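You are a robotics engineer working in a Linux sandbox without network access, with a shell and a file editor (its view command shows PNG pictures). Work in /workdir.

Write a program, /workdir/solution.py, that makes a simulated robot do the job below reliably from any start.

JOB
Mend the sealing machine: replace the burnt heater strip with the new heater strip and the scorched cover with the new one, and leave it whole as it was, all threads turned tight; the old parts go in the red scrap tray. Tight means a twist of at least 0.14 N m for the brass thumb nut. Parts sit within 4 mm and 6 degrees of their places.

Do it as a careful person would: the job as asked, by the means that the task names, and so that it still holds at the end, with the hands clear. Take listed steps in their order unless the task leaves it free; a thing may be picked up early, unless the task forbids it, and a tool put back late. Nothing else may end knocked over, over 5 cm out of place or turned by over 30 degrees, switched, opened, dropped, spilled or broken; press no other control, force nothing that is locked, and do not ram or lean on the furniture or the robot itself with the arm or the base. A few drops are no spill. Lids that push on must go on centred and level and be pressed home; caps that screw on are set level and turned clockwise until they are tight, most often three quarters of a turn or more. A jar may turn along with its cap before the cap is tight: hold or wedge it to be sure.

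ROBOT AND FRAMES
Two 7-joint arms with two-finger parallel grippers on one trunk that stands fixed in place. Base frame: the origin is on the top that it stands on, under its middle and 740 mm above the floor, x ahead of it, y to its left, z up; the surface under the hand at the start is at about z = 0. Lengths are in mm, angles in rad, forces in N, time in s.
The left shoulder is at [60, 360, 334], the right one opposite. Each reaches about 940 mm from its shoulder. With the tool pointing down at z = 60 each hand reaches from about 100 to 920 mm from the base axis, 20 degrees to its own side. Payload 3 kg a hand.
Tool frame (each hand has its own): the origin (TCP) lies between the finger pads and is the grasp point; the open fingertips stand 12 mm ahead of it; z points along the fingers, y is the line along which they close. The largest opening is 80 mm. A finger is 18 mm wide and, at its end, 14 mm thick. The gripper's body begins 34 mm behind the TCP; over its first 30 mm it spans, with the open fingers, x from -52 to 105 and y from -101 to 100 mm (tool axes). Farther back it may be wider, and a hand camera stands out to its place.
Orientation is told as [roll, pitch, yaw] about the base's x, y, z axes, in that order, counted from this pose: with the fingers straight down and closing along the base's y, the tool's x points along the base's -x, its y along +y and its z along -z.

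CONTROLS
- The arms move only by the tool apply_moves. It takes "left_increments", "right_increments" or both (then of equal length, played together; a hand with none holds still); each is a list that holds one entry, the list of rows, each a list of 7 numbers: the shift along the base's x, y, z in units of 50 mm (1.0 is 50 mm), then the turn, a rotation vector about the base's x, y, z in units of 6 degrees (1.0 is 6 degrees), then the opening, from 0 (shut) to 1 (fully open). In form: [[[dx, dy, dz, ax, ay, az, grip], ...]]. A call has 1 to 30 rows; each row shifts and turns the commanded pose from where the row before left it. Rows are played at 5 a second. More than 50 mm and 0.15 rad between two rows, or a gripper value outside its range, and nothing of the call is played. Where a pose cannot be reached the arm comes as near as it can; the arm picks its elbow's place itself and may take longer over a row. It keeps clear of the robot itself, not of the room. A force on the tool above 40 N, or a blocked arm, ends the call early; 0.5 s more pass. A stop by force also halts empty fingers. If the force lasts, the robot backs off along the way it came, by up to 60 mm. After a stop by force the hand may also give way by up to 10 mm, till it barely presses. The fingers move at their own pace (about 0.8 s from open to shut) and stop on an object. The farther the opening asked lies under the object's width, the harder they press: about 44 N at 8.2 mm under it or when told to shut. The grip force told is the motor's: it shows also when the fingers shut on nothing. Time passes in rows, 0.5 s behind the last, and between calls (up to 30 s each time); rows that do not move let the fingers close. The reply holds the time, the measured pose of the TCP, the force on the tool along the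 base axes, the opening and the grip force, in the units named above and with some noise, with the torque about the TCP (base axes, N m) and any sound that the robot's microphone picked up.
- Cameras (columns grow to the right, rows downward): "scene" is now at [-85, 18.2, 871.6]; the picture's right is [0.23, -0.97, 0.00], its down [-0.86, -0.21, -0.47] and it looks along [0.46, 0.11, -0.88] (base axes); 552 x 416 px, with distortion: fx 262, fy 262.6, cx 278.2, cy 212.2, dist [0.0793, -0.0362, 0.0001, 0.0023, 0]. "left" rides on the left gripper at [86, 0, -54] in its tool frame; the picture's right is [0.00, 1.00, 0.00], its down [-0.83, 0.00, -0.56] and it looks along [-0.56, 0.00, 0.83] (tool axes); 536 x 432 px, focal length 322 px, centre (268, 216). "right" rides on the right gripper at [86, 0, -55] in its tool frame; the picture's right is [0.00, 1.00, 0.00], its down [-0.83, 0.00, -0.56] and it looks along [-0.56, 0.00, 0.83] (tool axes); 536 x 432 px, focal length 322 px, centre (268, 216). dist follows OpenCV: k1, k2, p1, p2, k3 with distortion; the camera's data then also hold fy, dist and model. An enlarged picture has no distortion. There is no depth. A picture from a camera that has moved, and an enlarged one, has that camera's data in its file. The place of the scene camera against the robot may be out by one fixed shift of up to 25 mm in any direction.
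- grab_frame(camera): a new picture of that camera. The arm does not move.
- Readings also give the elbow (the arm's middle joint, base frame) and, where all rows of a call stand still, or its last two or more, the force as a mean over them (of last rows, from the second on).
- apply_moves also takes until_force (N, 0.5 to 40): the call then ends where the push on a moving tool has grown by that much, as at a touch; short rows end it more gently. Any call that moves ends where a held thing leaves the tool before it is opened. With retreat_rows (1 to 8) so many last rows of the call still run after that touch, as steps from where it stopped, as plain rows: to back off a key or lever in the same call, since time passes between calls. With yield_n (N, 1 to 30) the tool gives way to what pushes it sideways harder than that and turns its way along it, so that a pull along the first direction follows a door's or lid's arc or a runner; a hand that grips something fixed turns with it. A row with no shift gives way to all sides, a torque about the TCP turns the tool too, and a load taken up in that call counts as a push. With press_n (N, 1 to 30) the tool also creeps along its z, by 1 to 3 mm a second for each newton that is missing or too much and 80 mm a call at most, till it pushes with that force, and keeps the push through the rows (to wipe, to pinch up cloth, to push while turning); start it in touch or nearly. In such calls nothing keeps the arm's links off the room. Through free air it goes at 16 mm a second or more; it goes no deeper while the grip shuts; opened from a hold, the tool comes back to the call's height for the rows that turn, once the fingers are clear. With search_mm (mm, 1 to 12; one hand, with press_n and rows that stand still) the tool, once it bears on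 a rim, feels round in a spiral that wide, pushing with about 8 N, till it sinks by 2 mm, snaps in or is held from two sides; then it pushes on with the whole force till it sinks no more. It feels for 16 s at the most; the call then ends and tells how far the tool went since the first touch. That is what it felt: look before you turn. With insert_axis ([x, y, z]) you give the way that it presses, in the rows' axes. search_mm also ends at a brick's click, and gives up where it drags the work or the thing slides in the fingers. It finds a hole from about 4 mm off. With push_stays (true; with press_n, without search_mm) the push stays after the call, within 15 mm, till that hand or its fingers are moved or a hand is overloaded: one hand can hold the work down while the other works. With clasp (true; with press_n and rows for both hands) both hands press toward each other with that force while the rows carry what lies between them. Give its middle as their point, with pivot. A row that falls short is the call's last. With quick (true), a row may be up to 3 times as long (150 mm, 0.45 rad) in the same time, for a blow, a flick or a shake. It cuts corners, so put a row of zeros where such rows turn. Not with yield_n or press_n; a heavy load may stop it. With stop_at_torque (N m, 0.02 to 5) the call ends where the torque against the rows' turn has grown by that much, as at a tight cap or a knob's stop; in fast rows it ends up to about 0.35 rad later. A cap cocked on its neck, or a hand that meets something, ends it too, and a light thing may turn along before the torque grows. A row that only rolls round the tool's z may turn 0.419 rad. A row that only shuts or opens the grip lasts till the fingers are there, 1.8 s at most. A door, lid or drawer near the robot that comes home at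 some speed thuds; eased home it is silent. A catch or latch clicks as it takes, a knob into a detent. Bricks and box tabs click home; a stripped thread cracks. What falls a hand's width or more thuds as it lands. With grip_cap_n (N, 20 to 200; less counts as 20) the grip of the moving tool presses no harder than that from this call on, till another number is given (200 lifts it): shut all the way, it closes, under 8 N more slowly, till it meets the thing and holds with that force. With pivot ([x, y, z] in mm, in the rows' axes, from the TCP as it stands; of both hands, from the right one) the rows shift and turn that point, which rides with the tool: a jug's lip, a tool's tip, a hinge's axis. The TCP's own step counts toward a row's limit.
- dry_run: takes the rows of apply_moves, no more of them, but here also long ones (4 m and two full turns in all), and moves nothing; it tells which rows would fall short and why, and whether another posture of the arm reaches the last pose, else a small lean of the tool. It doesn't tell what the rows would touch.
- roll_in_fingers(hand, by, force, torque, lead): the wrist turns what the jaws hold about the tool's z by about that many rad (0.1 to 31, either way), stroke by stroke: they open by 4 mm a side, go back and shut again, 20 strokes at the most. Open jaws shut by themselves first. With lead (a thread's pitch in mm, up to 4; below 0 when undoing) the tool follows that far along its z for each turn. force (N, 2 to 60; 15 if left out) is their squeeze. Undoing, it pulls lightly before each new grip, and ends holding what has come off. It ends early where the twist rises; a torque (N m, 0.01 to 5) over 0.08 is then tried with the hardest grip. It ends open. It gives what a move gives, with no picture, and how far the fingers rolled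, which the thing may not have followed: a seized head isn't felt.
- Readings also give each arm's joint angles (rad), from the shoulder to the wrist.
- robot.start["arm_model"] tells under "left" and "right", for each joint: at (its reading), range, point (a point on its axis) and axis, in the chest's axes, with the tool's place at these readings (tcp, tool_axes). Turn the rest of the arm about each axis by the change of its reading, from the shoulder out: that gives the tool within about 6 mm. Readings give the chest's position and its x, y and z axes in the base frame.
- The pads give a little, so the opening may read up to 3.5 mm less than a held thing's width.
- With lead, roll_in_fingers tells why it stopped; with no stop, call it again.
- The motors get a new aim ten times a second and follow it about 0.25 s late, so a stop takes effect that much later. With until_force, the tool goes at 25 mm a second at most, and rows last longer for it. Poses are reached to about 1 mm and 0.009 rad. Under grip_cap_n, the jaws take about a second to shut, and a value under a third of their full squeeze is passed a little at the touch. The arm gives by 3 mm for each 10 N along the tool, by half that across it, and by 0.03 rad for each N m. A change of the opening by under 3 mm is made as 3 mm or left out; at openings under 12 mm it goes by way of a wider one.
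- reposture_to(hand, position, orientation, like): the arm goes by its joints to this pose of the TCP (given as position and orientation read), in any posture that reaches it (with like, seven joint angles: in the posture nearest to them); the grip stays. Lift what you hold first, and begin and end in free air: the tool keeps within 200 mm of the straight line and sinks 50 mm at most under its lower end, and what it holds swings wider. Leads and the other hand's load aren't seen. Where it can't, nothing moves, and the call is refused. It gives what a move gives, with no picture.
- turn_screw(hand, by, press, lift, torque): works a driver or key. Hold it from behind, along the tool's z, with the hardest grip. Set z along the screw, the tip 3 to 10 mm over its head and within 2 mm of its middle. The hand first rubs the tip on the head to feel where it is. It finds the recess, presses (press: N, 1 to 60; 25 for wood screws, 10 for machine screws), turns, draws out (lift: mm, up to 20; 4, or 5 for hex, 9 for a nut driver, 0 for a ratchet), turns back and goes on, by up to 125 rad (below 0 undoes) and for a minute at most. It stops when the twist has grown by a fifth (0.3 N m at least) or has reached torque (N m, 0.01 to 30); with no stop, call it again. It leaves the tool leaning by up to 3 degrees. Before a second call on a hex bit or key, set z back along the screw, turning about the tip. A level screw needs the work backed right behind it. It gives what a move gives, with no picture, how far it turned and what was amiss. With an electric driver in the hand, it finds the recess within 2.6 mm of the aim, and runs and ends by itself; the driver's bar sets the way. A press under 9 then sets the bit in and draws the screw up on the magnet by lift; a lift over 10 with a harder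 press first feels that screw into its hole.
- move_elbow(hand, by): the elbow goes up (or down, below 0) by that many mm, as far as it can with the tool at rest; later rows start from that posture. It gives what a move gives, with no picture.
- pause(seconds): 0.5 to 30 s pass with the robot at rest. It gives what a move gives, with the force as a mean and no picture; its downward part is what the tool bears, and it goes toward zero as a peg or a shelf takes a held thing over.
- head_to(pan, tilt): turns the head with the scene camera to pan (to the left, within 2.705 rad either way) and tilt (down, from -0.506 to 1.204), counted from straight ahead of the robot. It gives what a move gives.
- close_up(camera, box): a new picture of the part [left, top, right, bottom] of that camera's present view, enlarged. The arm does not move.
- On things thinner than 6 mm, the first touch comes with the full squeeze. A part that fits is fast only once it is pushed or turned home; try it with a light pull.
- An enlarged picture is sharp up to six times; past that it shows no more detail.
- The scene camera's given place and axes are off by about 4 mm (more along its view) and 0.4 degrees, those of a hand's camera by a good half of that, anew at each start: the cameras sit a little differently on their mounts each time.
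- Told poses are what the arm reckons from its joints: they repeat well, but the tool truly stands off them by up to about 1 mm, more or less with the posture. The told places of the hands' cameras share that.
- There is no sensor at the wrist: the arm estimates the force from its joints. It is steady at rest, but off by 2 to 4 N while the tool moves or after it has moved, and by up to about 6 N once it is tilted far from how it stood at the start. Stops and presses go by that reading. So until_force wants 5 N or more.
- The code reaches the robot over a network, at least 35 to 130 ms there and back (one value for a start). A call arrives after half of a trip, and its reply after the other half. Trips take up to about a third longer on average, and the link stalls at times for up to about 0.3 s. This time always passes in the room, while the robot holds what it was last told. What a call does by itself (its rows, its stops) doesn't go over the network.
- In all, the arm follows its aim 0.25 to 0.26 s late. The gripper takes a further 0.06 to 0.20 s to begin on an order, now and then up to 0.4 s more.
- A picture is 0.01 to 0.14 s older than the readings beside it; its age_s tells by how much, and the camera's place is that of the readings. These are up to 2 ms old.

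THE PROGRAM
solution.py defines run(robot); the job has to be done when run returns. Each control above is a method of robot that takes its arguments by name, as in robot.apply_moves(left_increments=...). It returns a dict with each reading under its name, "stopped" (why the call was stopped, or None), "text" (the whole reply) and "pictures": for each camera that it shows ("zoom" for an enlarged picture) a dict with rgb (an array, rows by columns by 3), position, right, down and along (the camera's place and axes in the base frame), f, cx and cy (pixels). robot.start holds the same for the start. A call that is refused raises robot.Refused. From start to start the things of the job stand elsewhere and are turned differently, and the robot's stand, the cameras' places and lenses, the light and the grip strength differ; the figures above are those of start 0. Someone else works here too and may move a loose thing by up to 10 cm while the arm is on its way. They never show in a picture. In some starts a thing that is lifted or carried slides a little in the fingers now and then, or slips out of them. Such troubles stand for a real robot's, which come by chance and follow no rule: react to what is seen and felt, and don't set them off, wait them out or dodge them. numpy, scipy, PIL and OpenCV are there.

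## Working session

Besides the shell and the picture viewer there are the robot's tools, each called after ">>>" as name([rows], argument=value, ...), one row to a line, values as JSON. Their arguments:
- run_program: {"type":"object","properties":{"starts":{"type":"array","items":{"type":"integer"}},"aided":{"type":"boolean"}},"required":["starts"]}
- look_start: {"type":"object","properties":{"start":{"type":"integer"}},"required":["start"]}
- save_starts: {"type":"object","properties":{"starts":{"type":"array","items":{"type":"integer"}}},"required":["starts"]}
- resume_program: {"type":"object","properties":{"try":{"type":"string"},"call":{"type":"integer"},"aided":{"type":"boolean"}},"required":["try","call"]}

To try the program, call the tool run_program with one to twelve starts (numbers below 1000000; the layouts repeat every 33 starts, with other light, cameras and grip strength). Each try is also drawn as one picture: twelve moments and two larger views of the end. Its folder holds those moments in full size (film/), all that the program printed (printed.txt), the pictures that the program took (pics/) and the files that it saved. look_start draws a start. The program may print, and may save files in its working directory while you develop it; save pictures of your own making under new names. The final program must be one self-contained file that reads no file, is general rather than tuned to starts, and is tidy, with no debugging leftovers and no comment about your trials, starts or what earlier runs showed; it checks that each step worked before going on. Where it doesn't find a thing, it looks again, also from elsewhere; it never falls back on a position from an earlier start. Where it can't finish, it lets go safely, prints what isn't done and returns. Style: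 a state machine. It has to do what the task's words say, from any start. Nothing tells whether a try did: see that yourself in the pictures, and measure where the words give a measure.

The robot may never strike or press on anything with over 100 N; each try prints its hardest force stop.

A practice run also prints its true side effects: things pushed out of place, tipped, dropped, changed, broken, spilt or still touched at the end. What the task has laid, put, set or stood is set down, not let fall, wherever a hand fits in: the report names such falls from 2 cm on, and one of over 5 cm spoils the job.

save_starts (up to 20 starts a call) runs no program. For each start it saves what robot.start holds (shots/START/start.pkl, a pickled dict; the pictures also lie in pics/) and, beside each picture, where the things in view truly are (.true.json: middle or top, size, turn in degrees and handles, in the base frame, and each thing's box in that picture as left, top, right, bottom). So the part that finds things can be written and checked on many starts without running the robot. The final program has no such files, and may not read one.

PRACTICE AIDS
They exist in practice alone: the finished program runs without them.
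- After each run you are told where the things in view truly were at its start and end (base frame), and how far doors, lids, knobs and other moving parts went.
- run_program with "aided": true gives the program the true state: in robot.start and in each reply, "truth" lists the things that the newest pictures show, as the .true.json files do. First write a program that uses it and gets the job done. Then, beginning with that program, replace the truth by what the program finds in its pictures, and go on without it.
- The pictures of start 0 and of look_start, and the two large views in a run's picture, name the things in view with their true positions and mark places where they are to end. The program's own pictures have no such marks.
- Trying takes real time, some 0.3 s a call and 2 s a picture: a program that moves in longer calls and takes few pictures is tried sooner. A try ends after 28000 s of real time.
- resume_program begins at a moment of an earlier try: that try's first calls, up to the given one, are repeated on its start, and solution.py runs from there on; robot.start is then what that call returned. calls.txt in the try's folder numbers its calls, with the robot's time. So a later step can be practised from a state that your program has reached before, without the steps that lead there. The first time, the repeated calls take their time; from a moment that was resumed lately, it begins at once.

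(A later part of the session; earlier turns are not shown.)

>>> run_program(starts=[212,213,214,215,216,217,218,219,220,221,222,223])

```text
start 212: the program ran to its end; ended at 949 s after 503 calls; force stops 0; side effects: none; picture: runs/041_start212/film.png
truly, at the start (base frame, mm): bar sealer middle [274.0, 140.0, 44.0], turned -91.0 degrees; new heater strip middle [326.0, 426.0, 21.0], turned 0.0 degrees; new cover middle [268.0, 482.0, 15.0], turned -176.0 degrees; clip frame middle [249.0, 140.0, 66.0], turned -91.0 degrees; brass thumb nut middle [251.0, 268.0, 74.0], turned -91.0 degrees; brass thumb nut middle [247.0, 12.0, 74.0], turned -91.0 degrees; burnt heater strip middle [249.0, 140.0, 65.0], turned -91.0 degrees; scorched cover middle [249.0, 140.0, 61.0], turned -91.0 degrees; red scrap tray top [248.0, -145.0, 6.0], turned -102.0 degrees; bar sealer arm middle [371.0, 138.0, 122.0], turned to 135.0 degrees (shut 0.0, open 135.0); sealer leaflet middle [547.0, 156.0, 133.0], turned -93.0 degrees; spares tray middle [326.0, 462.0, 9.0], turned -90.0 degrees; red scrap tray middle [248.0, -145.0, 12.0], turned -102.0 degrees
truly, at the end (base frame, mm): bar sealer middle [272.0, 139.0, 44.0], turned -91.0 degrees; new heater strip middle [247.0, 140.0, 64.0], turned -91.0 degrees; new cover middle [247.0, 139.0, 61.0], turned 89.0 degrees; clip frame middle [247.0, 139.0, 66.0], turned -91.0 degrees; brass thumb nut middle [249.0, 267.0, 74.0], turned -135.0 degrees; brass thumb nut middle [246.0, 11.0, 74.0], turned -133.0 degrees; burnt heater strip middle [243.0, -176.0, 9.0], turned 168.0 degrees; scorched cover middle [255.0, -120.0, 15.0], turned 168.0 degrees; red scrap tray top [248.0, -145.0, 6.0], turned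 -102.0 degrees; red scrap tray middle [248.0, -145.0, 12.0], turned -102.0 degrees; sealer leaflet middle [547.0, 156.0, 133.0], turned -93.0 degrees
truly, parts that move: bar sealer arm turns from 0 (shut) to 135 (open) degrees: 135 at the start, 135 to 135 on the way, 135 at the end
The sealer is mended.

start 213: the program ran to its end; ended at 969 s after 513 calls; force stops 0; side effects: none; picture: runs/041_start213/film.png
truly, at the start (base frame, mm): bar sealer middle [280.0, 153.0, 44.0], turned -92.0 degrees; new heater strip middle [314.0, 451.0, 21.0], turned -4.0 degrees; new cover middle [319.0, 513.0, 15.0], turned -4.0 degrees; clip frame middle [255.0, 154.0, 66.0], turned -92.0 degrees; brass thumb nut middle [258.0, 282.0, 74.0], turned -92.0 degrees; brass thumb nut middle [251.0, 26.0, 74.0], turned -92.0 degrees; burnt heater strip middle [255.0, 154.0, 65.0], turned -92.0 degrees; scorched cover middle [255.0, 154.0, 61.0], turned -92.0 degrees; red scrap tray top [254.0, -141.0, 6.0], turned -94.0 degrees; sealer leaflet middle [543.0, 157.0, 133.0], turned -87.0 degrees; spares tray middle [317.0, 487.0, 9.0], turned -94.0 degrees; bar sealer arm middle [377.0, 150.0, 122.0], turned to 135.0 degrees (shut 0.0, open 135.0)
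truly, at the end (base frame, mm): bar sealer middle [278.0, 152.0, 44.0], turned -92.0 degrees; new heater strip middle [253.0, 153.0, 64.0], turned -91.0 degrees; new cover middle [253.0, 153.0, 61.0], turned -92.0 degrees; clip frame middle [253.0, 153.0, 66.0], turned -92.0 degrees; brass thumb nut middle [256.0, 281.0, 74.0], turned -139.0 degrees; brass thumb nut middle [249.0, 25.0, 74.0], turned -138.0 degrees; burnt heater strip middle [253.0, -172.0, 9.0], turned 176.0 degrees; scorched cover middle [257.0, -115.0, 15.0], turned 176.0 degrees; red scrap tray top [254.0, -141.0, 6.0], turned -94.0 degrees; red scrap tray middle [254.0, -141.0, 12.0], turned -94.0 degrees; bar sealer arm middle [375.0, 149.0, 122.0], turned to 135.0 degrees (shut 0.0, open 135.0); sealer leaflet middle [543.0, 157.0, 133.0], turned -87.0 degrees
truly, parts that move: bar sealer arm turns from 0 (shut) to 135 (open) degrees: 135 at the start, 135 to 135 on the way, 135 at the end
The sealer is mended.

start 214: the program ran to its end; ended at 970 s after 512 calls; force stops 0; side effects: none; picture: runs/041_start214/film.png
truly, at the start (base frame, mm): bar sealer middle [273.0, 151.0, 44.0], turned -90.0 degrees; new heater strip middle [348.0, 444.0, 21.0], turned 7.0 degrees; new cover middle [340.0, 506.0, 15.0], turned 7.0 degrees; clip frame middle [248.0, 151.0, 66.0], turned -90.0 degrees; brass thumb nut middle [248.0, 279.0, 74.0], turned -90.0 degrees; brass thumb nut middle [248.0, 23.0, 74.0], turned -90.0 degrees; burnt heater strip middle [248.0, 151.0, 65.0], turned -90.0 degrees; scorched cover middle [248.0, 151.0, 61.0], turned -90.0 degrees; red scrap tray top [257.0, -137.0, 6.0], turned -105.0 degrees; sealer leaflet middle [545.0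, 156.0, 133.0], turned -90.0 degrees; bar sealer arm middle [370.0, 151.0, 122.0], turned to 135.0 degrees (shut 0.0, open 135.0); spares tray middle [343.0, 480.0, 9.0], turned -83.0 degrees; red scrap tray middle [257.0, -137.0, 12.0], turned -105.0 degrees
truly, at the end (base frame, mm): bar sealer middle [273.0, 150.0, 44.0], turned -90.0 degrees; new heater strip middle [248.0, 150.0, 64.0], turned -90.0 degrees; new cover middle [248.0, 150.0, 61.0], turned -90.0 degrees; clip frame middle [248.0, 150.0, 66.0], turned -90.0 degrees; brass thumb nut middle [249.0, 278.0, 74.0], turned -81.0 degrees; brass thumb nut middle [247.0, 22.0, 74.0], turned 46.0 degrees; burnt heater strip middle [249.0, -167.0, 9.0], turned 165.0 degrees; scorched cover middle [263.0, -112.0, 15.0], turned 166.0 degrees; red scrap tray top [257.0, -137.0, 6.0], turned -105.0 degrees; red scrap tray middle [257.0, -137.0, 12.0], turned -105.0 degrees; bar sealer arm middle [370.0, 149.0, 122.0], turned to 135.0 degrees (shut 0.0, open 135.0); sealer leaflet middle [545.0, 156.0, 133.0], turned -90.0 degrees
truly, parts that move: bar sealer arm turns from 0 (shut) to 135 (open) degrees: 135 at the start, 135 to 135 on the way, 135 at the end
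The sealer is mended.

start 215: the program ran to its end; ended at 887 s after 473 calls; force stops 1, the hardest at 40 N; side effects: none; picture: runs/041_start215/film.png
truly, at the start (base frame, mm): bar sealer middle [283.0, 143.0, 44.0], turned -91.0 degrees; new heater strip middle [356.0, 440.0, 21.0], turned -8.0 degrees; new cover middle [365.0, 501.0, 15.0], turned -8.0 degrees; clip frame middle [258.0, 143.0, 66.0], turned -91.0 degrees; brass thumb nut middle [260.0, 271.0, 74.0], turned -91.0 degrees; brass thumb nut middle [255.0, 15.0, 74.0], turned -91.0 degrees; burnt heater strip middle [258.0, 143.0, 65.0], turned -91.0 degrees; scorched cover middle [258.0, 143.0, 61.0], turned -91.0 degrees; red scrap tray top [216.0, -147.0, 6.0], turned -76.0 degrees; sealer leaflet middle [576.0, 157.0, 133.0], turned -89.0 degrees; bar sealer arm middle [380.0, 140.0, 122.0], turned to 135.0 degrees (shut 0.0, open 135.0); spares tray middle [361.0, 476.0, 9.0], turned -98.0 degrees
truly, at the end (base frame, mm): bar sealer middle [281.0, 142.0, 44.0], turned -92.0 degrees; new heater strip middle [256.0, 142.0, 64.0], turned -92.0 degrees; new cover middle [256.0, 142.0, 61.0], turned -92.0 degrees; clip frame middle [256.0, 143.0, 66.0], turned -92.0 degrees; brass thumb nut middle [260.0, 271.0, 74.0], turned -75.0 degrees; brass thumb nut middle [253.0, 15.0, 74.0], turned -128.0 degrees; burnt heater strip middle [225.0, -178.0, 9.0], turned -166.0 degrees; scorched cover middle [210.0, -122.0, 15.0], turned -166.0 degrees; red scrap tray top [216.0, -147.0, 6.0], turned -76.0 degrees; red scrap tray middle [216.0, -147.0, 12.0], turned -76.0 degrees; sealer leaflet middle [576.0, 157.0, 133.0], turned -89.0 degrees; bar sealer arm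 middle [378.0, 139.0, 122.0], turned to 135.0 degrees (shut 0.0, open 135.0); spares tray middle [361.0, 476.0, 9.0], turned -98.0 degrees
truly, parts that move: bar sealer arm turns from 0 (shut) to 135 (open) degrees: 135 at the start, 135 to 135 on the way, 135 at the end
right_nut_on: the hand was stopped while turning the right nut.
The sealer is mended.

start 216: the program ran to its end; ended at 992 s after 528 calls; force stops 0; side effects: none; picture: runs/041_start216/film.png
truly, at the start (base frame, mm): bar sealer middle [282.0, 97.0, 44.0], turned -88.0 degrees; new heater strip middle [318.0, 410.0, 21.0], turned 3.0 degrees; new cover middle [314.0, 472.0, 15.0], turned 3.0 degrees; clip frame middle [257.0, 96.0, 66.0], turned -88.0 degrees; brass thumb nut middle [253.0, 224.0, 74.0], turned -88.0 degrees; brass thumb nut middle [261.0, -32.0, 74.0], turned -88.0 degrees; burnt heater strip middle [257.0, 96.0, 65.0], turned -88.0 degrees; scorched cover middle [257.0, 96.0, 61.0], turned -88.0 degrees; red scrap tray top [247.0, -181.0, 6.0], turned -82.0 degrees; sealer leaflet middle [562.0, 105.0, 133.0], turned -86.0 degrees; bar sealer arm middle [379.0, 99.0, 122.0], turned to 135.0 degrees (shut 0.0, open 135.0); spares tray middle [316.0, 446.0, 9.0], turned -87.0 degrees
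truly, at the end (base frame, mm): bar sealer middle [281.0, 95.0, 44.0], turned -88.0 degrees; new heater strip middle [256.0, 95.0, 64.0], turned -89.0 degrees; new cover middle [256.0, 95.0, 61.0], turned -88.0 degrees; clip frame middle [256.0, 95.0, 66.0], turned -88.0 degrees; brass thumb nut middle [252.0, 223.0, 74.0], turned -166.0 degrees; brass thumb nut middle [260.0, -33.0, 74.0], turned -176.0 degrees; burnt heater strip middle [252.0, -213.0, 9.0], turned -172.0 degrees; scorched cover middle [215.0, -157.0, 15.0], turned -172.0 degrees; red scrap tray top [247.0, -181.0, 6.0], turned -82.0 degrees; red scrap tray middle [247.0, -181.0, 12.0], turned -82.0 degrees; bar sealer arm middle [378.0, 98.0, 122.0], turned to 135.0 degrees (shut 0.0, open 135.0)
truly, parts that move: bar sealer arm turns from 0 (shut) to 135 (open) degrees: 135 at the start, 135 to 135 on the way, 135 at the end
The sealer is mended.

start 217: the program ran to its end; ended at 940 s after 492 calls; force stops 0; side effects: none; picture: runs/041_start217/film.png
truly, at the start (base frame, mm): bar sealer middle [270.0, 158.0, 44.0], turned -90.0 degrees; new heater strip middle [283.0, 470.0, 21.0], turned 4.0 degrees; new cover middle [320.0, 519.0, 15.0], turned -172.0 degrees; clip frame middle [245.0, 158.0, 66.0], turned -90.0 degrees; brass thumb nut middle [245.0, 286.0, 74.0], turned -90.0 degrees; brass thumb nut middle [245.0, 30.0, 74.0], turned -90.0 degrees; burnt heater strip middle [245.0, 158.0, 65.0], turned -90.0 degrees; scorched cover middle [245.0, 158.0, 61.0], turned -90.0 degrees; red scrap tray top [284.0, -161.0, 6.0], turned -92.0 degrees; sealer leaflet middle [560.0, 158.0, 133.0], turned -90.0 degrees; bar sealer arm middle [367.0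, 158.0, 122.0], turned to 135.0 degrees (shut 0.0, open 135.0); spares tray middle [280.0, 506.0, 9.0], turned -86.0 degrees; red scrap tray middle [284.0, -161.0, 12.0], turned -92.0 degrees
truly, at the end (base frame, mm): bar sealer middle [270.0, 157.0, 44.0], turned -90.0 degrees; new heater strip middle [245.0, 157.0, 64.0], turned -90.0 degrees; new cover middle [246.0, 157.0, 61.0], turned 90.0 degrees; clip frame middle [245.0, 157.0, 66.0], turned -90.0 degrees; brass thumb nut middle [246.0, 285.0, 74.0], turned 170.0 degrees; brass thumb nut middle [244.0, 29.0, 74.0], turned -29.0 degrees; burnt heater strip middle [281.0, -192.0, 9.0], turned 178.0 degrees; scorched cover middle [285.0, -136.0, 15.0], turned 178.0 degrees; red scrap tray top [284.0, -161.0, 6.0], turned -92.0 degrees; red scrap tray middle [284.0, -161.0, 12.0], turned -92.0 degrees; bar sealer arm middle [367.0, 156.0, 122.0], turned to 135.0 degrees (shut 0.0, open 135.0); sealer leaflet middle [560.0, 158.0, 133.0], turned -90.0 degrees
truly, parts that move: bar sealer arm turns from 0 (shut) to 135 (open) degrees: 135 at the start, 135 to 135 on the way, 135 at the end
The sealer is mended.

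start 218: the program ran to its end; ended at 1038 s after 531 calls; force stops 0; side effects: none; picture: runs/041_start218/film.png
truly, at the start (base frame, mm): bar sealer middle [273.0, 109.0, 44.0], turned -90.0 degrees; new heater strip middle [261.0, 474.0, 21.0], turned 12.0 degrees; new cover middle [258.0, 521.0, 15.0], turned 11.0 degrees; clip frame middle [248.0, 109.0, 66.0], turned -90.0 degrees; brass thumb nut middle [247.0, 237.0, 74.0], turned -90.0 degrees; brass thumb nut middle [248.0, -19.0, 74.0], turned -90.0 degrees; burnt heater strip middle [248.0, 109.0, 65.0], turned -90.0 degrees; scorched cover middle [248.0, 109.0, 61.0], turned -90.0 degrees; red scrap tray top [326.0, -162.0, 6.0], turned -88.0 degrees; bar sealer arm middle [370.0, 109.0, 122.0], turned to 135.0 degrees (shut 0.0, open 135.0); sealer leaflet middle [521.0, 154.0, 133.0], turned -94.0 degrees; spares tray middle [254.0, 509.0, 9.0], turned -78.0 degrees; red scrap tray middle [326.0, -162.0, 12.0], turned -88.0 degrees
truly, at the end (base frame, mm): bar sealer middle [272.0, 109.0, 44.0], turned -90.0 degrees; new heater strip middle [248.0, 108.0, 64.0], turned -90.0 degrees; new cover middle [248.0, 109.0, 61.0], turned -90.0 degrees; clip frame middle [247.0, 109.0, 66.0], turned -90.0 degrees; brass thumb nut middle [248.0, 237.0, 74.0], turned 33.0 degrees; brass thumb nut middle [247.0, -19.0, 74.0], turned -15.0 degrees; burnt heater strip middle [327.0, -193.0, 9.0], turned -178.0 degrees; scorched cover middle [325.0, -137.0, 15.0], turned -178.0 degrees; red scrap tray top [326.0, -162.0, 6.0], turned -88.0 degrees; red scrap tray middle [326.0, -162.0, 12.0], turned -88.0 degrees; bar sealer arm middle [369.0, 108.0, 122.0], turned to 135.0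 degrees (shut 0.0, open 135.0); sealer leaflet middle [521.0, 154.0, 133.0], turned -94.0 degrees
truly, parts that move: bar sealer arm turns from 0 (shut) to 135 (open) degrees: 135 at the start, 135 to 135 on the way, 135 at the end
frame_on: the clip frame has been dragged out.
The sealer is mended.

start 219: the program ran to its end; ended at 895 s after 491 calls; force stops 0; side effects: none; picture: runs/041_start219/film.png
truly, at the start (base frame, mm): bar sealer middle [279.0, 145.0, 44.0], turned -91.0 degrees; new heater strip middle [353.0, 468.0, 21.0], turned 13.0 degrees; new cover middle [303.0, 516.0, 15.0], turned -169.0 degrees; clip frame middle [254.0, 146.0, 66.0], turned -91.0 degrees; brass thumb nut middle [258.0, 274.0, 74.0], turned -91.0 degrees; brass thumb nut middle [251.0, 18.0, 74.0], turned -91.0 degrees; burnt heater strip middle [254.0, 146.0, 65.0], turned -91.0 degrees; scorched cover middle [254.0, 146.0, 61.0], turned -91.0 degrees; red scrap tray top [240.0, -163.0, 6.0], turned -74.0 degrees; bar sealer arm middle [376.0, 143.0, 122.0], turned to 135.0 degrees (shut 0.0, open 135.0); spares tray middle [345.0, 504.0, 9.0], turned -77.0 degrees; sealer leaflet middle [539.0, 160.0, 133.0], turned -88.0 degrees
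truly, at the end (base frame, mm): bar sealer middle [279.0, 145.0, 44.0], turned -91.0 degrees; new heater strip middle [254.0, 145.0, 64.0], turned -92.0 degrees; new cover middle [254.0, 146.0, 61.0], turned 88.0 degrees; clip frame middle [254.0, 146.0, 66.0], turned -91.0 degrees; brass thumb nut middle [257.0, 274.0, 74.0], turned -136.0 degrees; brass thumb nut middle [251.0, 18.0, 74.0], turned 47.0 degrees; burnt heater strip middle [250.0, -194.0, 9.0], turned -164.0 degrees; scorched cover middle [234.0, -140.0, 15.0], turned -164.0 degrees; red scrap tray top [240.0, -163.0, 6.0], turned -74.0 degrees; red scrap tray middle [240.0, -163.0, 12.0], turned -74.0 degrees; sealer leaflet middle [539.0, 160.0, 133.0], turned -88.0 degrees; bar sealer arm middle [376.0, 143.0, 122.0], turned to 135.0 degrees (shut 0.0, open 135.0)
truly, parts that move: bar sealer arm turns from 0 (shut) to 135 (open) degrees: 135 at the start, 135 to 135 on the way, 135 at the end
The sealer is mended.

start 220: the program ran to its end; ended at 981 s after 528 calls; force stops 0; side effects: none; picture: runs/041_start220/film.png
truly, at the start (base frame, mm): bar sealer middle [287.0, 156.0, 44.0], turned -91.0 degrees; new heater strip middle [306.0, 438.0, 21.0], turned -7.0 degrees; new cover middle [314.0, 499.0, 15.0], turned -7.0 degrees; clip frame middle [262.0, 157.0, 66.0], turned -91.0 degrees; brass thumb nut middle [263.0, 285.0, 74.0], turned -91.0 degrees; brass thumb nut middle [261.0, 29.0, 74.0], turned -91.0 degrees; burnt heater strip middle [262.0, 157.0, 65.0], turned -91.0 degrees; scorched cover middle [262.0, 157.0, 61.0], turned -91.0 degrees; red scrap tray top [256.0, -141.0, 6.0], turned -108.0 degrees; sealer leaflet middle [560.0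, 158.0, 133.0], turned -90.0 degrees; bar sealer arm middle [384.0, 155.0, 122.0], turned to 135.0 degrees (shut 0.0, open 135.0); spares tray middle [310.0, 473.0, 9.0], turned -97.0 degrees
truly, at the end (base frame, mm): bar sealer middle [286.0, 155.0, 44.0], turned -91.0 degrees; new heater strip middle [261.0, 156.0, 64.0], turned -91.0 degrees; new cover middle [261.0, 156.0, 61.0], turned -91.0 degrees; clip frame middle [261.0, 155.0, 66.0], turned -91.0 degrees; brass thumb nut middle [262.0, 283.0, 74.0], turned -130.0 degrees; brass thumb nut middle [259.0, 27.0, 74.0], turned 50.0 degrees; burnt heater strip middle [248.0, -171.0, 9.0], turned 162.0 degrees; scorched cover middle [266.0, -116.0, 15.0], turned 162.0 degrees; red scrap tray top [256.0, -141.0, 6.0], turned -108.0 degrees; red scrap tray middle [256.0, -141.0, 12.0], turned -108.0 degrees; bar sealer arm middle [383.0, 154.0, 122.0], turned to 135.0 degrees (shut 0.0, open 135.0); sealer leaflet middle [560.0, 158.0, 133.0], turned -90.0 degrees
truly, parts that move: bar sealer arm turns from 0 (shut) to 135 (open) degrees: 135 at the start, 135 to 135 on the way, 135 at the end
The sealer is mended.

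start 221: the program ran to its end; ended at 964 s after 528 calls; force stops 0; side effects: none; picture: runs/041_start221/film.png
truly, at the start (base frame, mm): bar sealer middle [284.0, 67.0, 44.0], turned -90.0 degrees; new heater strip middle [271.0, 401.0, 21.0], turned -6.0 degrees; new cover middle [278.0, 462.0, 15.0], turned -6.0 degrees; clip frame middle [259.0, 67.0, 66.0], turned -90.0 degrees; brass thumb nut middle [259.0, 195.0, 74.0], turned -90.0 degrees; brass thumb nut middle [259.0, -61.0, 74.0], turned -90.0 degrees; burnt heater strip middle [259.0, 67.0, 65.0], turned -90.0 degrees; scorched cover middle [259.0, 67.0, 61.0], turned -90.0 degrees; red scrap tray top [314.0, -217.0, 6.0], turned -87.0 degrees; sealer leaflet middle [557.0, 110.0, 133.0], turned -89.0 degrees; bar sealer arm middle [381.0, 67.0, 122.0], turned to 135.0 degrees (shut 0.0, open 135.0); spares tray middle [275.0, 436.0, 9.0], turned -96.0 degrees
truly, at the end (base frame, mm): bar sealer middle [284.0, 66.0, 44.0], turned -91.0 degrees; new heater strip middle [259.0, 67.0, 64.0], turned -91.0 degrees; new cover middle [259.0, 66.0, 61.0], turned -91.0 degrees; clip frame middle [259.0, 66.0, 66.0], turned -91.0 degrees; brass thumb nut middle [261.0, 194.0, 74.0], turned -149.0 degrees; brass thumb nut middle [258.0, -62.0, 74.0], turned 164.0 degrees; burnt heater strip middle [316.0, -249.0, 9.0], turned -177.0 degrees; scorched cover middle [314.0, -193.0, 15.0], turned -177.0 degrees; red scrap tray top [314.0, -217.0, 6.0], turned -87.0 degrees; red scrap tray middle [314.0, -217.0, 12.0], turned -87.0 degrees; bar sealer arm middle [381.0, 65.0, 122.0], turned to 135.0 degrees (shut 0.0, open 135.0)
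truly, parts that move: bar sealer arm turns from 0 (shut) to 135 (open) degrees: 135 at the start, 135 to 135 on the way, 135 at the end
new_strip_on: the new strip does not come to lie.
new_strip_on: the new strip does not lie on its seat.
The sealer is mended.

start 222: the program ran to its end; ended at 1083 s after 588 calls; force stops 2, the hardest at 40 N; side effects: none; picture: runs/041_start222/film.png
truly, at the start (base frame, mm): bar sealer middle [225.0, 91.0, 44.0], turned -90.0 degrees; new heater strip middle [310.0, 404.0, 21.0], turned -2.0 degrees; new cover middle [312.0, 466.0, 15.0], turned -2.0 degrees; clip frame middle [200.0, 91.0, 66.0], turned -90.0 degrees; brass thumb nut middle [201.0, 219.0, 74.0], turned -90.0 degrees; brass thumb nut middle [200.0, -37.0, 74.0], turned -90.0 degrees; burnt heater strip middle [200.0, 91.0, 65.0], turned -90.0 degrees; scorched cover middle [200.0, 91.0, 61.0], turned -90.0 degrees; red scrap tray top [289.0, -214.0, 6.0], turned -91.0 degrees; sealer leaflet middle [455.0, 102.0, 133.0], turned -92.0 degrees; bar sealer arm middle [323.0, 90.0, 122.0], turned to 135.0 degrees (shut 0.0, open 135.0); spares tray middle [311.0, 440.0, 9.0], turned -92.0 degrees
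truly, at the end (base frame, mm): bar sealer middle [225.0, 90.0, 44.0], turned -90.0 degrees; new heater strip middle [199.0, 90.0, 64.0], turned -91.0 degrees; new cover middle [199.0, 90.0, 61.0], turned -90.0 degrees; clip frame middle [200.0, 90.0, 66.0], turned -91.0 degrees; brass thumb nut middle [201.0, 218.0, 74.0], turned -12.0 degrees; brass thumb nut middle [199.0, -38.0, 74.0], turned -85.0 degrees; burnt heater strip middle [289.0, -246.0, 9.0], turned 180.0 degrees; scorched cover middle [290.0, -188.0, 15.0], turned 179.0 degrees; red scrap tray top [289.0, -214.0, 6.0], turned -91.0 degrees; red scrap tray middle [289.0, -214.0, 12.0], turned -91.0 degrees; bar sealer arm middle [322.0, 89.0, 122.0], turned to 135.0 degrees (shut 0.0, open 135.0); sealer leaflet middle [455.0, 102.0, 133.0], turned -92.0 degrees
truly, parts that move: bar sealer arm turns from 0 (shut) to 135 (open) degrees: 135 at the start, 135 to 135 on the way, 135 at the end
right_nut_on: the right nut has left the fingers.
right_nut_on: the hand was stopped while turning the right nut.
The sealer is mended.

start 223: the program ran to its end; ended at 912 s after 497 calls; force stops 0; side effects: none; picture: runs/041_start223/film.png
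truly, at the start (base frame, mm): bar sealer middle [289.0, 113.0, 44.0], turned -93.0 degrees; new heater strip middle [293.0, 455.0, 21.0], turned -13.0 degrees; new cover middle [307.0, 515.0, 15.0], turned -13.0 degrees; clip frame middle [264.0, 114.0, 66.0], turned -93.0 degrees; brass thumb nut middle [270.0, 242.0, 74.0], turned -93.0 degrees; brass thumb nut middle [258.0, -14.0, 74.0], turned -93.0 degrees; burnt heater strip middle [264.0, 114.0, 65.0], turned -93.0 degrees; scorched cover middle [264.0, 114.0, 61.0], turned -93.0 degrees; red scrap tray top [255.0, -164.0, 6.0], turned -94.0 degrees; sealer leaflet middle [526.0, 156.0, 133.0], turned -94.0 degrees; bar sealer arm middle [386.0, 108.0, 122.0], turned to 135.0 degrees (shut 0.0, open 135.0); spares tray middle [301.0, 490.0, 9.0], turned -103.0 degrees
truly, at the end (base frame, mm): bar sealer middle [288.0, 112.0, 44.0], turned -93.0 degrees; new heater strip middle [263.0, 113.0, 64.0], turned -93.0 degrees; new cover middle [263.0, 113.0, 61.0], turned -93.0 degrees; clip frame middle [263.0, 114.0, 66.0], turned -93.0 degrees; brass thumb nut middle [269.0, 241.0, 74.0], turned 133.0 degrees; brass thumb nut middle [257.0, -14.0, 74.0], turned -175.0 degrees; burnt heater strip middle [253.0, -196.0, 9.0], turned 176.0 degrees; scorched cover middle [316.0, -141.0, 15.0], turned 175.0 degrees; red scrap tray top [255.0, -164.0, 6.0], turned -94.0 degrees; red scrap tray middle [255.0, -164.0, 12.0], turned -94.0 degrees; bar sealer arm middle [385.0, 108.0, 122.0], turned to 135.0 degrees (shut 0.0, open 135.0); sealer leaflet middle [526.0, 156.0, 133.0], turned -94.0 degrees
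truly, parts that move: bar sealer arm turns from 0 (shut) to 135 (open) degrees: 135 at the start, 135 to 135 on the way, 135 at the end
The sealer is mended.
```

```bash
cd /workdir; ls runs/041_start215; grep -n -i "stop\|force" runs/041_start215/calls.txt | head; grep -n -i "stop\|force" runs/041_start222/calls.txt | head; sed -n 1,3p runs/041_start222/calls.txt; ls runs/041_start222/pics | tail -5; ls runs/041_start222/pics | wc -l
```

```text
calls.txt
film
film.png
pics
printed.txt
solution.py
1 1.2 s apply_moves
2 2.4 s apply_moves
3 2.5 s dry_run
625_right.png
638_right.json
638_right.png
641_right.json
641_right.png
184
```

>>> run_program(starts=[215,218,221,222,224,225,226,227], aided=true)

```text
start 215: the program ran to its end; ended at 903 s after 491 calls; force stops 0; side effects: none; picture: runs/042_start215/film.png
truly, at the start (base frame, mm): bar sealer middle [283.0, 143.0, 44.0], turned -91.0 degrees; new heater strip middle [356.0, 440.0, 21.0], turned -8.0 degrees; new cover middle [365.0, 501.0, 15.0], turned -8.0 degrees; clip frame middle [258.0, 143.0, 66.0], turned -91.0 degrees; brass thumb nut middle [260.0, 271.0, 74.0], turned -91.0 degrees; brass thumb nut middle [255.0, 15.0, 74.0], turned -91.0 degrees; burnt heater strip middle [258.0, 143.0, 65.0], turned -91.0 degrees; scorched cover middle [258.0, 143.0, 61.0], turned -91.0 degrees; red scrap tray top [216.0, -147.0, 6.0], turned -76.0 degrees; sealer leaflet middle [576.0, 157.0, 133.0], turned -89.0 degrees; bar sealer arm middle [380.0, 140.0, 122.0], turned to 135.0 degrees (shut 0.0, open 135.0); spares tray middle [361.0, 476.0, 9.0], turned -98.0 degrees
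truly, at the end (base frame, mm): bar sealer middle [282.0, 142.0, 44.0], turned -91.0 degrees; new heater strip middle [257.0, 143.0, 64.0], turned -91.0 degrees; new cover middle [257.0, 142.0, 61.0], turned -91.0 degrees; clip frame middle [257.0, 143.0, 66.0], turned -92.0 degrees; brass thumb nut middle [260.0, 271.0, 74.0], turned 50.0 degrees; brass thumb nut middle [254.0, 15.0, 74.0], turned -27.0 degrees; burnt heater strip middle [225.0, -177.0, 9.0], turned -166.0 degrees; scorched cover middle [211.0, -121.0, 15.0], turned -166.0 degrees; red scrap tray top [216.0, -147.0, 6.0], turned -76.0 degrees; red scrap tray middle [216.0, -147.0, 12.0], turned -76.0 degrees; sealer leaflet middle [576.0, 157.0, 133.0], turned -89.0 degrees; bar sealer arm middle [379.0, 140.0, 122.0], turned to 135.0 degrees (shut 0.0, open 135.0); spares tray middle [361.0, 476.0, 9.0], turned -98.0 degrees
truly, parts that move: bar sealer arm turns from 0 (shut) to 135 (open) degrees: 135 at the start, 135 to 135 on the way, 135 at the end
The sealer is mended.
t 902.7

start 218: the program ran to its end; ended at 932 s after 470 calls; force stops 0; side effects: none; picture: runs/042_start218/film.png
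truly, at the start (base frame, mm): bar sealer middle [273.0, 109.0, 44.0], turned -90.0 degrees; new heater strip middle [261.0, 474.0, 21.0], turned 12.0 degrees; new cover middle [258.0, 521.0, 15.0], turned 11.0 degrees; clip frame middle [248.0, 109.0, 66.0], turned -90.0 degrees; brass thumb nut middle [247.0, 237.0, 74.0], turned -90.0 degrees; brass thumb nut middle [248.0, -19.0, 74.0], turned -90.0 degrees; burnt heater strip middle [248.0, 109.0, 65.0], turned -90.0 degrees; scorched cover middle [248.0, 109.0, 61.0], turned -90.0 degrees; red scrap tray top [326.0, -162.0, 6.0], turned -88.0 degrees; bar sealer arm middle [370.0, 109.0, 122.0], turned to 135.0 degrees (shut 0.0, open 135.0); sealer leaflet middle [521.0, 154.0, 133.0], turned -94.0 degrees; spares tray middle [254.0, 509.0, 9.0], turned -78.0 degrees; red scrap tray middle [326.0, -162.0, 12.0], turned -88.0 degrees
truly, at the end (base frame, mm): bar sealer middle [273.0, 108.0, 44.0], turned -90.0 degrees; new heater strip middle [248.0, 107.0, 64.0], turned -90.0 degrees; new cover middle [248.0, 107.0, 61.0], turned -90.0 degrees; clip frame middle [248.0, 108.0, 66.0], turned -90.0 degrees; brass thumb nut middle [247.0, 236.0, 74.0], turned 114.0 degrees; brass thumb nut middle [248.0, -20.0, 74.0], turned -48.0 degrees; burnt heater strip middle [326.0, -194.0, 9.0], turned -178.0 degrees; scorched cover middle [353.0, -136.0, 15.0], turned -178.0 degrees; red scrap tray top [326.0, -162.0, 6.0], turned -88.0 degrees; red scrap tray middle [326.0, -162.0, 12.0], turned -88.0 degrees; bar sealer arm middle [370.0, 108.0, 122.0], turned to 135.0 degrees (shut 0.0, open 135.0); sealer leaflet middle [521.0, 154.0, 133.0], turned -94.0 degrees
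truly, parts that move: bar sealer arm turns from 0 (shut) to 135 (open) degrees: 135 at the start, 135 to 135 on the way, 135 at the end
The sealer is mended.
t 932.3

start 221: the program ran to its end; ended at 933 s after 507 calls; force stops 0; side effects: none; picture: runs/042_start221/film.png
truly, at the start (base frame, mm): bar sealer middle [284.0, 67.0, 44.0], turned -90.0 degrees; new heater strip middle [271.0, 401.0, 21.0], turned -6.0 degrees; new cover middle [278.0, 462.0, 15.0], turned -6.0 degrees; clip frame middle [259.0, 67.0, 66.0], turned -90.0 degrees; brass thumb nut middle [259.0, 195.0, 74.0], turned -90.0 degrees; brass thumb nut middle [259.0, -61.0, 74.0], turned -90.0 degrees; burnt heater strip middle [259.0, 67.0, 65.0], turned -90.0 degrees; scorched cover middle [259.0, 67.0, 61.0], turned -90.0 degrees; red scrap tray top [314.0, -217.0, 6.0], turned -87.0 degrees; sealer leaflet middle [557.0, 110.0, 133.0], turned -89.0 degrees; bar sealer arm middle [381.0, 67.0, 122.0], turned to 135.0 degrees (shut 0.0, open 135.0); spares tray middle [275.0, 436.0, 9.0], turned -96.0 degrees
truly, at the end (base frame, mm): bar sealer middle [283.0, 65.0, 44.0], turned -90.0 degrees; new heater strip middle [259.0, 66.0, 64.0], turned -90.0 degrees; new cover middle [259.0, 65.0, 61.0], turned -90.0 degrees; clip frame middle [258.0, 65.0, 66.0], turned -90.0 degrees; brass thumb nut middle [259.0, 193.0, 74.0], turned 29.0 degrees; brass thumb nut middle [258.0, -63.0, 74.0], turned -130.0 degrees; burnt heater strip middle [316.0, -249.0, 9.0], turned -177.0 degrees; scorched cover middle [315.0, -193.0, 15.0], turned -177.0 degrees; red scrap tray top [314.0, -217.0, 6.0], turned -87.0 degrees; red scrap tray middle [314.0, -217.0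, 12.0], turned -87.0 degrees; bar sealer arm middle [381.0, 65.0, 122.0], turned to 135.0 degrees (shut 0.0, open 135.0)
truly, parts that move: bar sealer arm turns from 0 (shut) to 135 (open) degrees: 135 at the start, 135 to 135 on the way, 135 at the end
new_strip_on: the new strip does not come to lie.
new_strip_on: the new strip does not come to lie.
The sealer is mended.
t 933.4

start 222: the program ran to its end; ended at 994 s after 536 calls; force stops 0; side effects: none; picture: runs/042_start222/film.png
truly, at the start (base frame, mm): bar sealer middle [225.0, 91.0, 44.0], turned -90.0 degrees; new heater strip middle [310.0, 404.0, 21.0], turned -2.0 degrees; new cover middle [312.0, 466.0, 15.0], turned -2.0 degrees; clip frame middle [200.0, 91.0, 66.0], turned -90.0 degrees; brass thumb nut middle [201.0, 219.0, 74.0], turned -90.0 degrees; brass thumb nut middle [200.0, -37.0, 74.0], turned -90.0 degrees; burnt heater strip middle [200.0, 91.0, 65.0], turned -90.0 degrees; scorched cover middle [200.0, 91.0, 61.0], turned -90.0 degrees; red scrap tray top [289.0, -214.0, 6.0], turned -91.0 degrees; sealer leaflet middle [455.0, 102.0, 133.0], turned -92.0 degrees; bar sealer arm middle [323.0, 90.0, 122.0], turned to 135.0 degrees (shut 0.0, open 135.0); spares tray middle [311.0, 440.0, 9.0], turned -92.0 degrees
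truly, at the end (base frame, mm): bar sealer middle [225.0, 90.0, 44.0], turned -90.0 degrees; new heater strip middle [200.0, 90.0, 64.0], turned -90.0 degrees; new cover middle [199.0, 90.0, 61.0], turned -90.0 degrees; clip frame middle [200.0, 90.0, 66.0], turned -90.0 degrees; brass thumb nut middle [200.0, 218.0, 74.0], turned -108.0 degrees; brass thumb nut middle [199.0, -38.0, 74.0], turned 51.0 degrees; burnt heater strip middle [289.0, -245.0, 9.0], turned 179.0 degrees; scorched cover middle [290.0, -187.0, 15.0], turned 180.0 degrees; red scrap tray top [289.0, -214.0, 6.0], turned -91.0 degrees; red scrap tray middle [289.0, -214.0, 12.0], turned -91.0 degrees; bar sealer arm middle [322.0, 90.0, 122.0], turned to 135.0 degrees (shut 0.0, open 135.0); sealer leaflet middle [455.0, 102.0, 133.0], turned -92.0 degrees
truly, parts that move: bar sealer arm turns from 0 (shut) to 135 (open) degrees: 135 at the start, 135 to 135 on the way, 135 at the end
The sealer is mended.
t 993.6

start 224: the program ran to its end; ended at 915 s after 495 calls; force stops 0; side effects: none; picture: runs/042_start224/film.png
truly, at the start (base frame, mm): bar sealer middle [286.0, 122.0, 44.0], turned -91.0 degrees; new heater strip middle [290.0, 450.0, 21.0], turned -10.0 degrees; new cover middle [301.0, 511.0, 15.0], turned -10.0 degrees; clip frame middle [261.0, 122.0, 66.0], turned -91.0 degrees; brass thumb nut middle [263.0, 250.0, 74.0], turned -91.0 degrees; brass thumb nut middle [258.0, -6.0, 74.0], turned -91.0 degrees; burnt heater strip middle [261.0, 122.0, 65.0], turned -91.0 degrees; scorched cover middle [261.0, 122.0, 61.0], turned -91.0 degrees; red scrap tray top [238.0, -159.0, 6.0], turned -90.0 degrees; sealer leaflet middle [560.0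, 158.0, 133.0], turned -90.0 degrees; bar sealer arm middle [383.0, 120.0, 122.0], turned to 135.0 degrees (shut 0.0, open 135.0); spares tray middle [296.0, 485.0, 9.0], turned -100.0 degrees
truly, at the end (base frame, mm): bar sealer middle [284.0, 121.0, 44.0], turned -91.0 degrees; new heater strip middle [260.0, 122.0, 64.0], turned -91.0 degrees; new cover middle [260.0, 121.0, 61.0], turned -92.0 degrees; clip frame middle [259.0, 122.0, 66.0], turned -92.0 degrees; brass thumb nut middle [263.0, 250.0, 74.0], turned -137.0 degrees; brass thumb nut middle [256.0, -6.0, 74.0], turned -131.0 degrees; burnt heater strip middle [233.0, -191.0, 9.0], turned 180.0 degrees; scorched cover middle [238.0, -134.0, 15.0], turned 180.0 degrees; red scrap tray top [238.0, -159.0, 6.0], turned -90.0 degrees; red scrap tray middle [238.0, -159.0, 12.0], turned -90.0 degrees; bar sealer arm middle [381.0, 119.0, 122.0], turned to 135.0 degrees (shut 0.0, open 135.0); sealer leaflet middle [560.0, 158.0, 133.0], turned -90.0 degrees
truly, parts that move: bar sealer arm turns from 0 (shut) to 135 (open) degrees: 135 at the start, 135 to 135 on the way, 135 at the end
The sealer is mended.
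t 914.9

start 225: the program ran to its end; ended at 907 s after 486 calls; force stops 0; side effects: none; picture: runs/042_start225/film.png
truly, at the start (base frame, mm): bar sealer middle [283.0, 139.0, 44.0], turned -92.0 degrees; new heater strip middle [338.0, 457.0, 21.0], turned -5.0 degrees; new cover middle [343.0, 518.0, 15.0], turned -5.0 degrees; clip frame middle [258.0, 139.0, 66.0], turned -92.0 degrees; brass thumb nut middle [262.0, 267.0, 74.0], turned -92.0 degrees; brass thumb nut middle [254.0, 11.0, 74.0], turned -92.0 degrees; burnt heater strip middle [258.0, 139.0, 65.0], turned -92.0 degrees; scorched cover middle [258.0, 139.0, 61.0], turned -92.0 degrees; red scrap tray top [297.0, -166.0, 6.0], turned -93.0 degrees; bar sealer arm middle [380.0, 136.0, 122.0], turned to 135.0 degrees (shut 0.0, open 135.0); sealer leaflet middle [560.0, 158.0, 133.0], turned -90.0 degrees; spares tray middle [341.0, 492.0, 9.0], turned -95.0 degrees
truly, at the end (base frame, mm): bar sealer middle [282.0, 138.0, 44.0], turned -92.0 degrees; new heater strip middle [257.0, 139.0, 64.0], turned -92.0 degrees; new cover middle [258.0, 138.0, 61.0], turned -92.0 degrees; clip frame middle [257.0, 139.0, 66.0], turned -91.0 degrees; brass thumb nut middle [261.0, 267.0, 74.0], turned -136.0 degrees; brass thumb nut middle [254.0, 11.0, 74.0], turned -132.0 degrees; burnt heater strip middle [295.0, -197.0, 9.0], turned 176.0 degrees; scorched cover middle [299.0, -142.0, 15.0], turned 176.0 degrees; red scrap tray top [297.0, -166.0, 6.0], turned -93.0 degrees; red scrap tray middle [297.0, -166.0, 12.0], turned -93.0 degrees; sealer leaflet middle [560.0, 158.0, 133.0], turned -90.0 degrees; bar sealer arm middle [379.0, 135.0, 122.0], turned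 to 135.0 degrees (shut 0.0, open 135.0)
truly, parts that move: bar sealer arm turns from 0 (shut) to 135 (open) degrees: 135 at the start, 135 to 135 on the way, 135 at the end
The sealer is mended.
t 906.9

start 226: the program ran to its end; ended at 960 s after 505 calls; force stops 0; side effects: none; picture: runs/042_start226/film.png
truly, at the start (base frame, mm): bar sealer middle [284.0, 156.0, 44.0], turned -92.0 degrees; new heater strip middle [322.0, 450.0, 21.0], turned -5.0 degrees; new cover middle [328.0, 512.0, 15.0], turned -5.0 degrees; clip frame middle [259.0, 157.0, 66.0], turned -92.0 degrees; brass thumb nut middle [263.0, 285.0, 74.0], turned -92.0 degrees; brass thumb nut middle [256.0, 29.0, 74.0], turned -92.0 degrees; burnt heater strip middle [259.0, 157.0, 65.0], turned -92.0 degrees; scorched cover middle [259.0, 157.0, 61.0], turned -92.0 degrees; red scrap tray top [373.0, -160.0, 6.0], turned -93.0 degrees; sealer leaflet middle [535.0, 157.0, 133.0], turned -86.0 degrees; bar sealer arm middle [381.0, 153.0, 122.0], turned to 135.0 degrees (shut 0.0, open 135.0); spares tray middle [325.0, 486.0, 9.0], turned -95.0 degrees; red scrap tray middle [373.0, -160.0, 12.0], turned -93.0 degrees
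truly, at the end (base frame, mm): bar sealer middle [283.0, 156.0, 44.0], turned -92.0 degrees; new heater strip middle [259.0, 157.0, 64.0], turned -92.0 degrees; new cover middle [258.0, 156.0, 61.0], turned -92.0 degrees; clip frame middle [259.0, 156.0, 66.0], turned -92.0 degrees; brass thumb nut middle [262.0, 284.0, 74.0], turned 51.0 degrees; brass thumb nut middle [255.0, 28.0, 74.0], turned -131.0 degrees; burnt heater strip middle [371.0, -191.0, 9.0], turned 177.0 degrees; scorched cover middle [376.0, -136.0, 15.0], turned 177.0 degrees; red scrap tray top [373.0, -160.0, 6.0], turned -93.0 degrees; red scrap tray middle [373.0, -160.0, 12.0], turned -93.0 degrees; bar sealer arm middle [380.0, 153.0, 122.0], turned to 135.0 degrees (shut 0.0, open 135.0); sealer leaflet middle [535.0, 157.0, 133.0], turned -86.0 degrees
truly, parts that move: bar sealer arm turns from 0 (shut) to 135 (open) degrees: 135 at the start, 135 to 135 on the way, 135 at the end
frame_off: the clip frame has left the fingers.
The sealer is mended.
t 960.5

start 227: the program ran to its end; ended at 927 s after 492 calls; force stops 1, the hardest at 40 N; side effects: none; picture: runs/042_start227/film.png
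truly, at the start (base frame, mm): bar sealer middle [270.0, 158.0, 44.0], turned -90.0 degrees; new heater strip middle [344.0, 442.0, 21.0], turned 8.0 degrees; new cover middle [337.0, 518.0, 15.0], turned -175.0 degrees; clip frame middle [245.0, 158.0, 66.0], turned -90.0 degrees; brass thumb nut middle [245.0, 286.0, 74.0], turned -90.0 degrees; brass thumb nut middle [245.0, 30.0, 74.0], turned -90.0 degrees; burnt heater strip middle [245.0, 158.0, 65.0], turned -90.0 degrees; scorched cover middle [245.0, 158.0, 61.0], turned -90.0 degrees; red scrap tray top [230.0, -130.0, 6.0], turned -78.0 degrees; sealer leaflet middle [560.0, 158.0, 133.0], turned -90.0 degrees; bar sealer arm middle [367.0, 158.0, 122.0], turned to 135.0 degrees (shut 0.0, open 135.0); spares tray middle [339.0, 478.0, 9.0], turned -82.0 degrees
truly, at the end (base frame, mm): bar sealer middle [269.0, 157.0, 44.0], turned -90.0 degrees; new heater strip middle [244.0, 158.0, 64.0], turned -90.0 degrees; new cover middle [245.0, 157.0, 61.0], turned 90.0 degrees; clip frame middle [244.0, 157.0, 66.0], turned -89.0 degrees; brass thumb nut middle [244.0, 285.0, 74.0], turned 116.0 degrees; brass thumb nut middle [244.0, 29.0, 74.0], turned -129.0 degrees; burnt heater strip middle [232.0, -162.0, 9.0], turned -168.0 degrees; scorched cover middle [224.0, -104.0, 15.0], turned -168.0 degrees; red scrap tray top [230.0, -130.0, 6.0], turned -78.0 degrees; red scrap tray middle [230.0, -130.0, 12.0], turned -78.0 degrees; bar sealer arm middle [366.0, 157.0, 122.0], turned to 135.0 degrees (shut 0.0, open 135.0); sealer leaflet middle [560.0, 158.0, 133.0], turned -90.0 degrees
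truly, parts that move: bar sealer arm turns from 0 (shut) to 135 (open) degrees: 135 at the start, 135 to 135 on the way, 135 at the end
The sealer is mended.
t 926.8
```

```bash
cd /workdir; ls; ls runs | tail -30; wc -l src/*; diff -r src bak/src_041 && echo same
```

```text
bak
pics
runs
shots
solution.py
src
start0
tools
040_start18
040_start19
040_start22
040_start26
040_start3
040_start30
040_start32
040_start5
040_start8
040_start9
041_start212
041_start213
041_start214
041_start215
041_start216
041_start217
041_start218
041_start219
041_start220
041_start221
041_start222
041_start223
042_start215
042_start218
042_start221
042_start222
042_start224
042_start225
042_start226
042_start227
  159 src/a_geometry.py
  160 src/b_things.py
  248 src/c_vision.py
  197 src/d_hand.py
  174 src/e_room.py
  200 src/f_looking.py
  278 src/g_handling.py
  429 src/h_job.py
 1845 total
same
```

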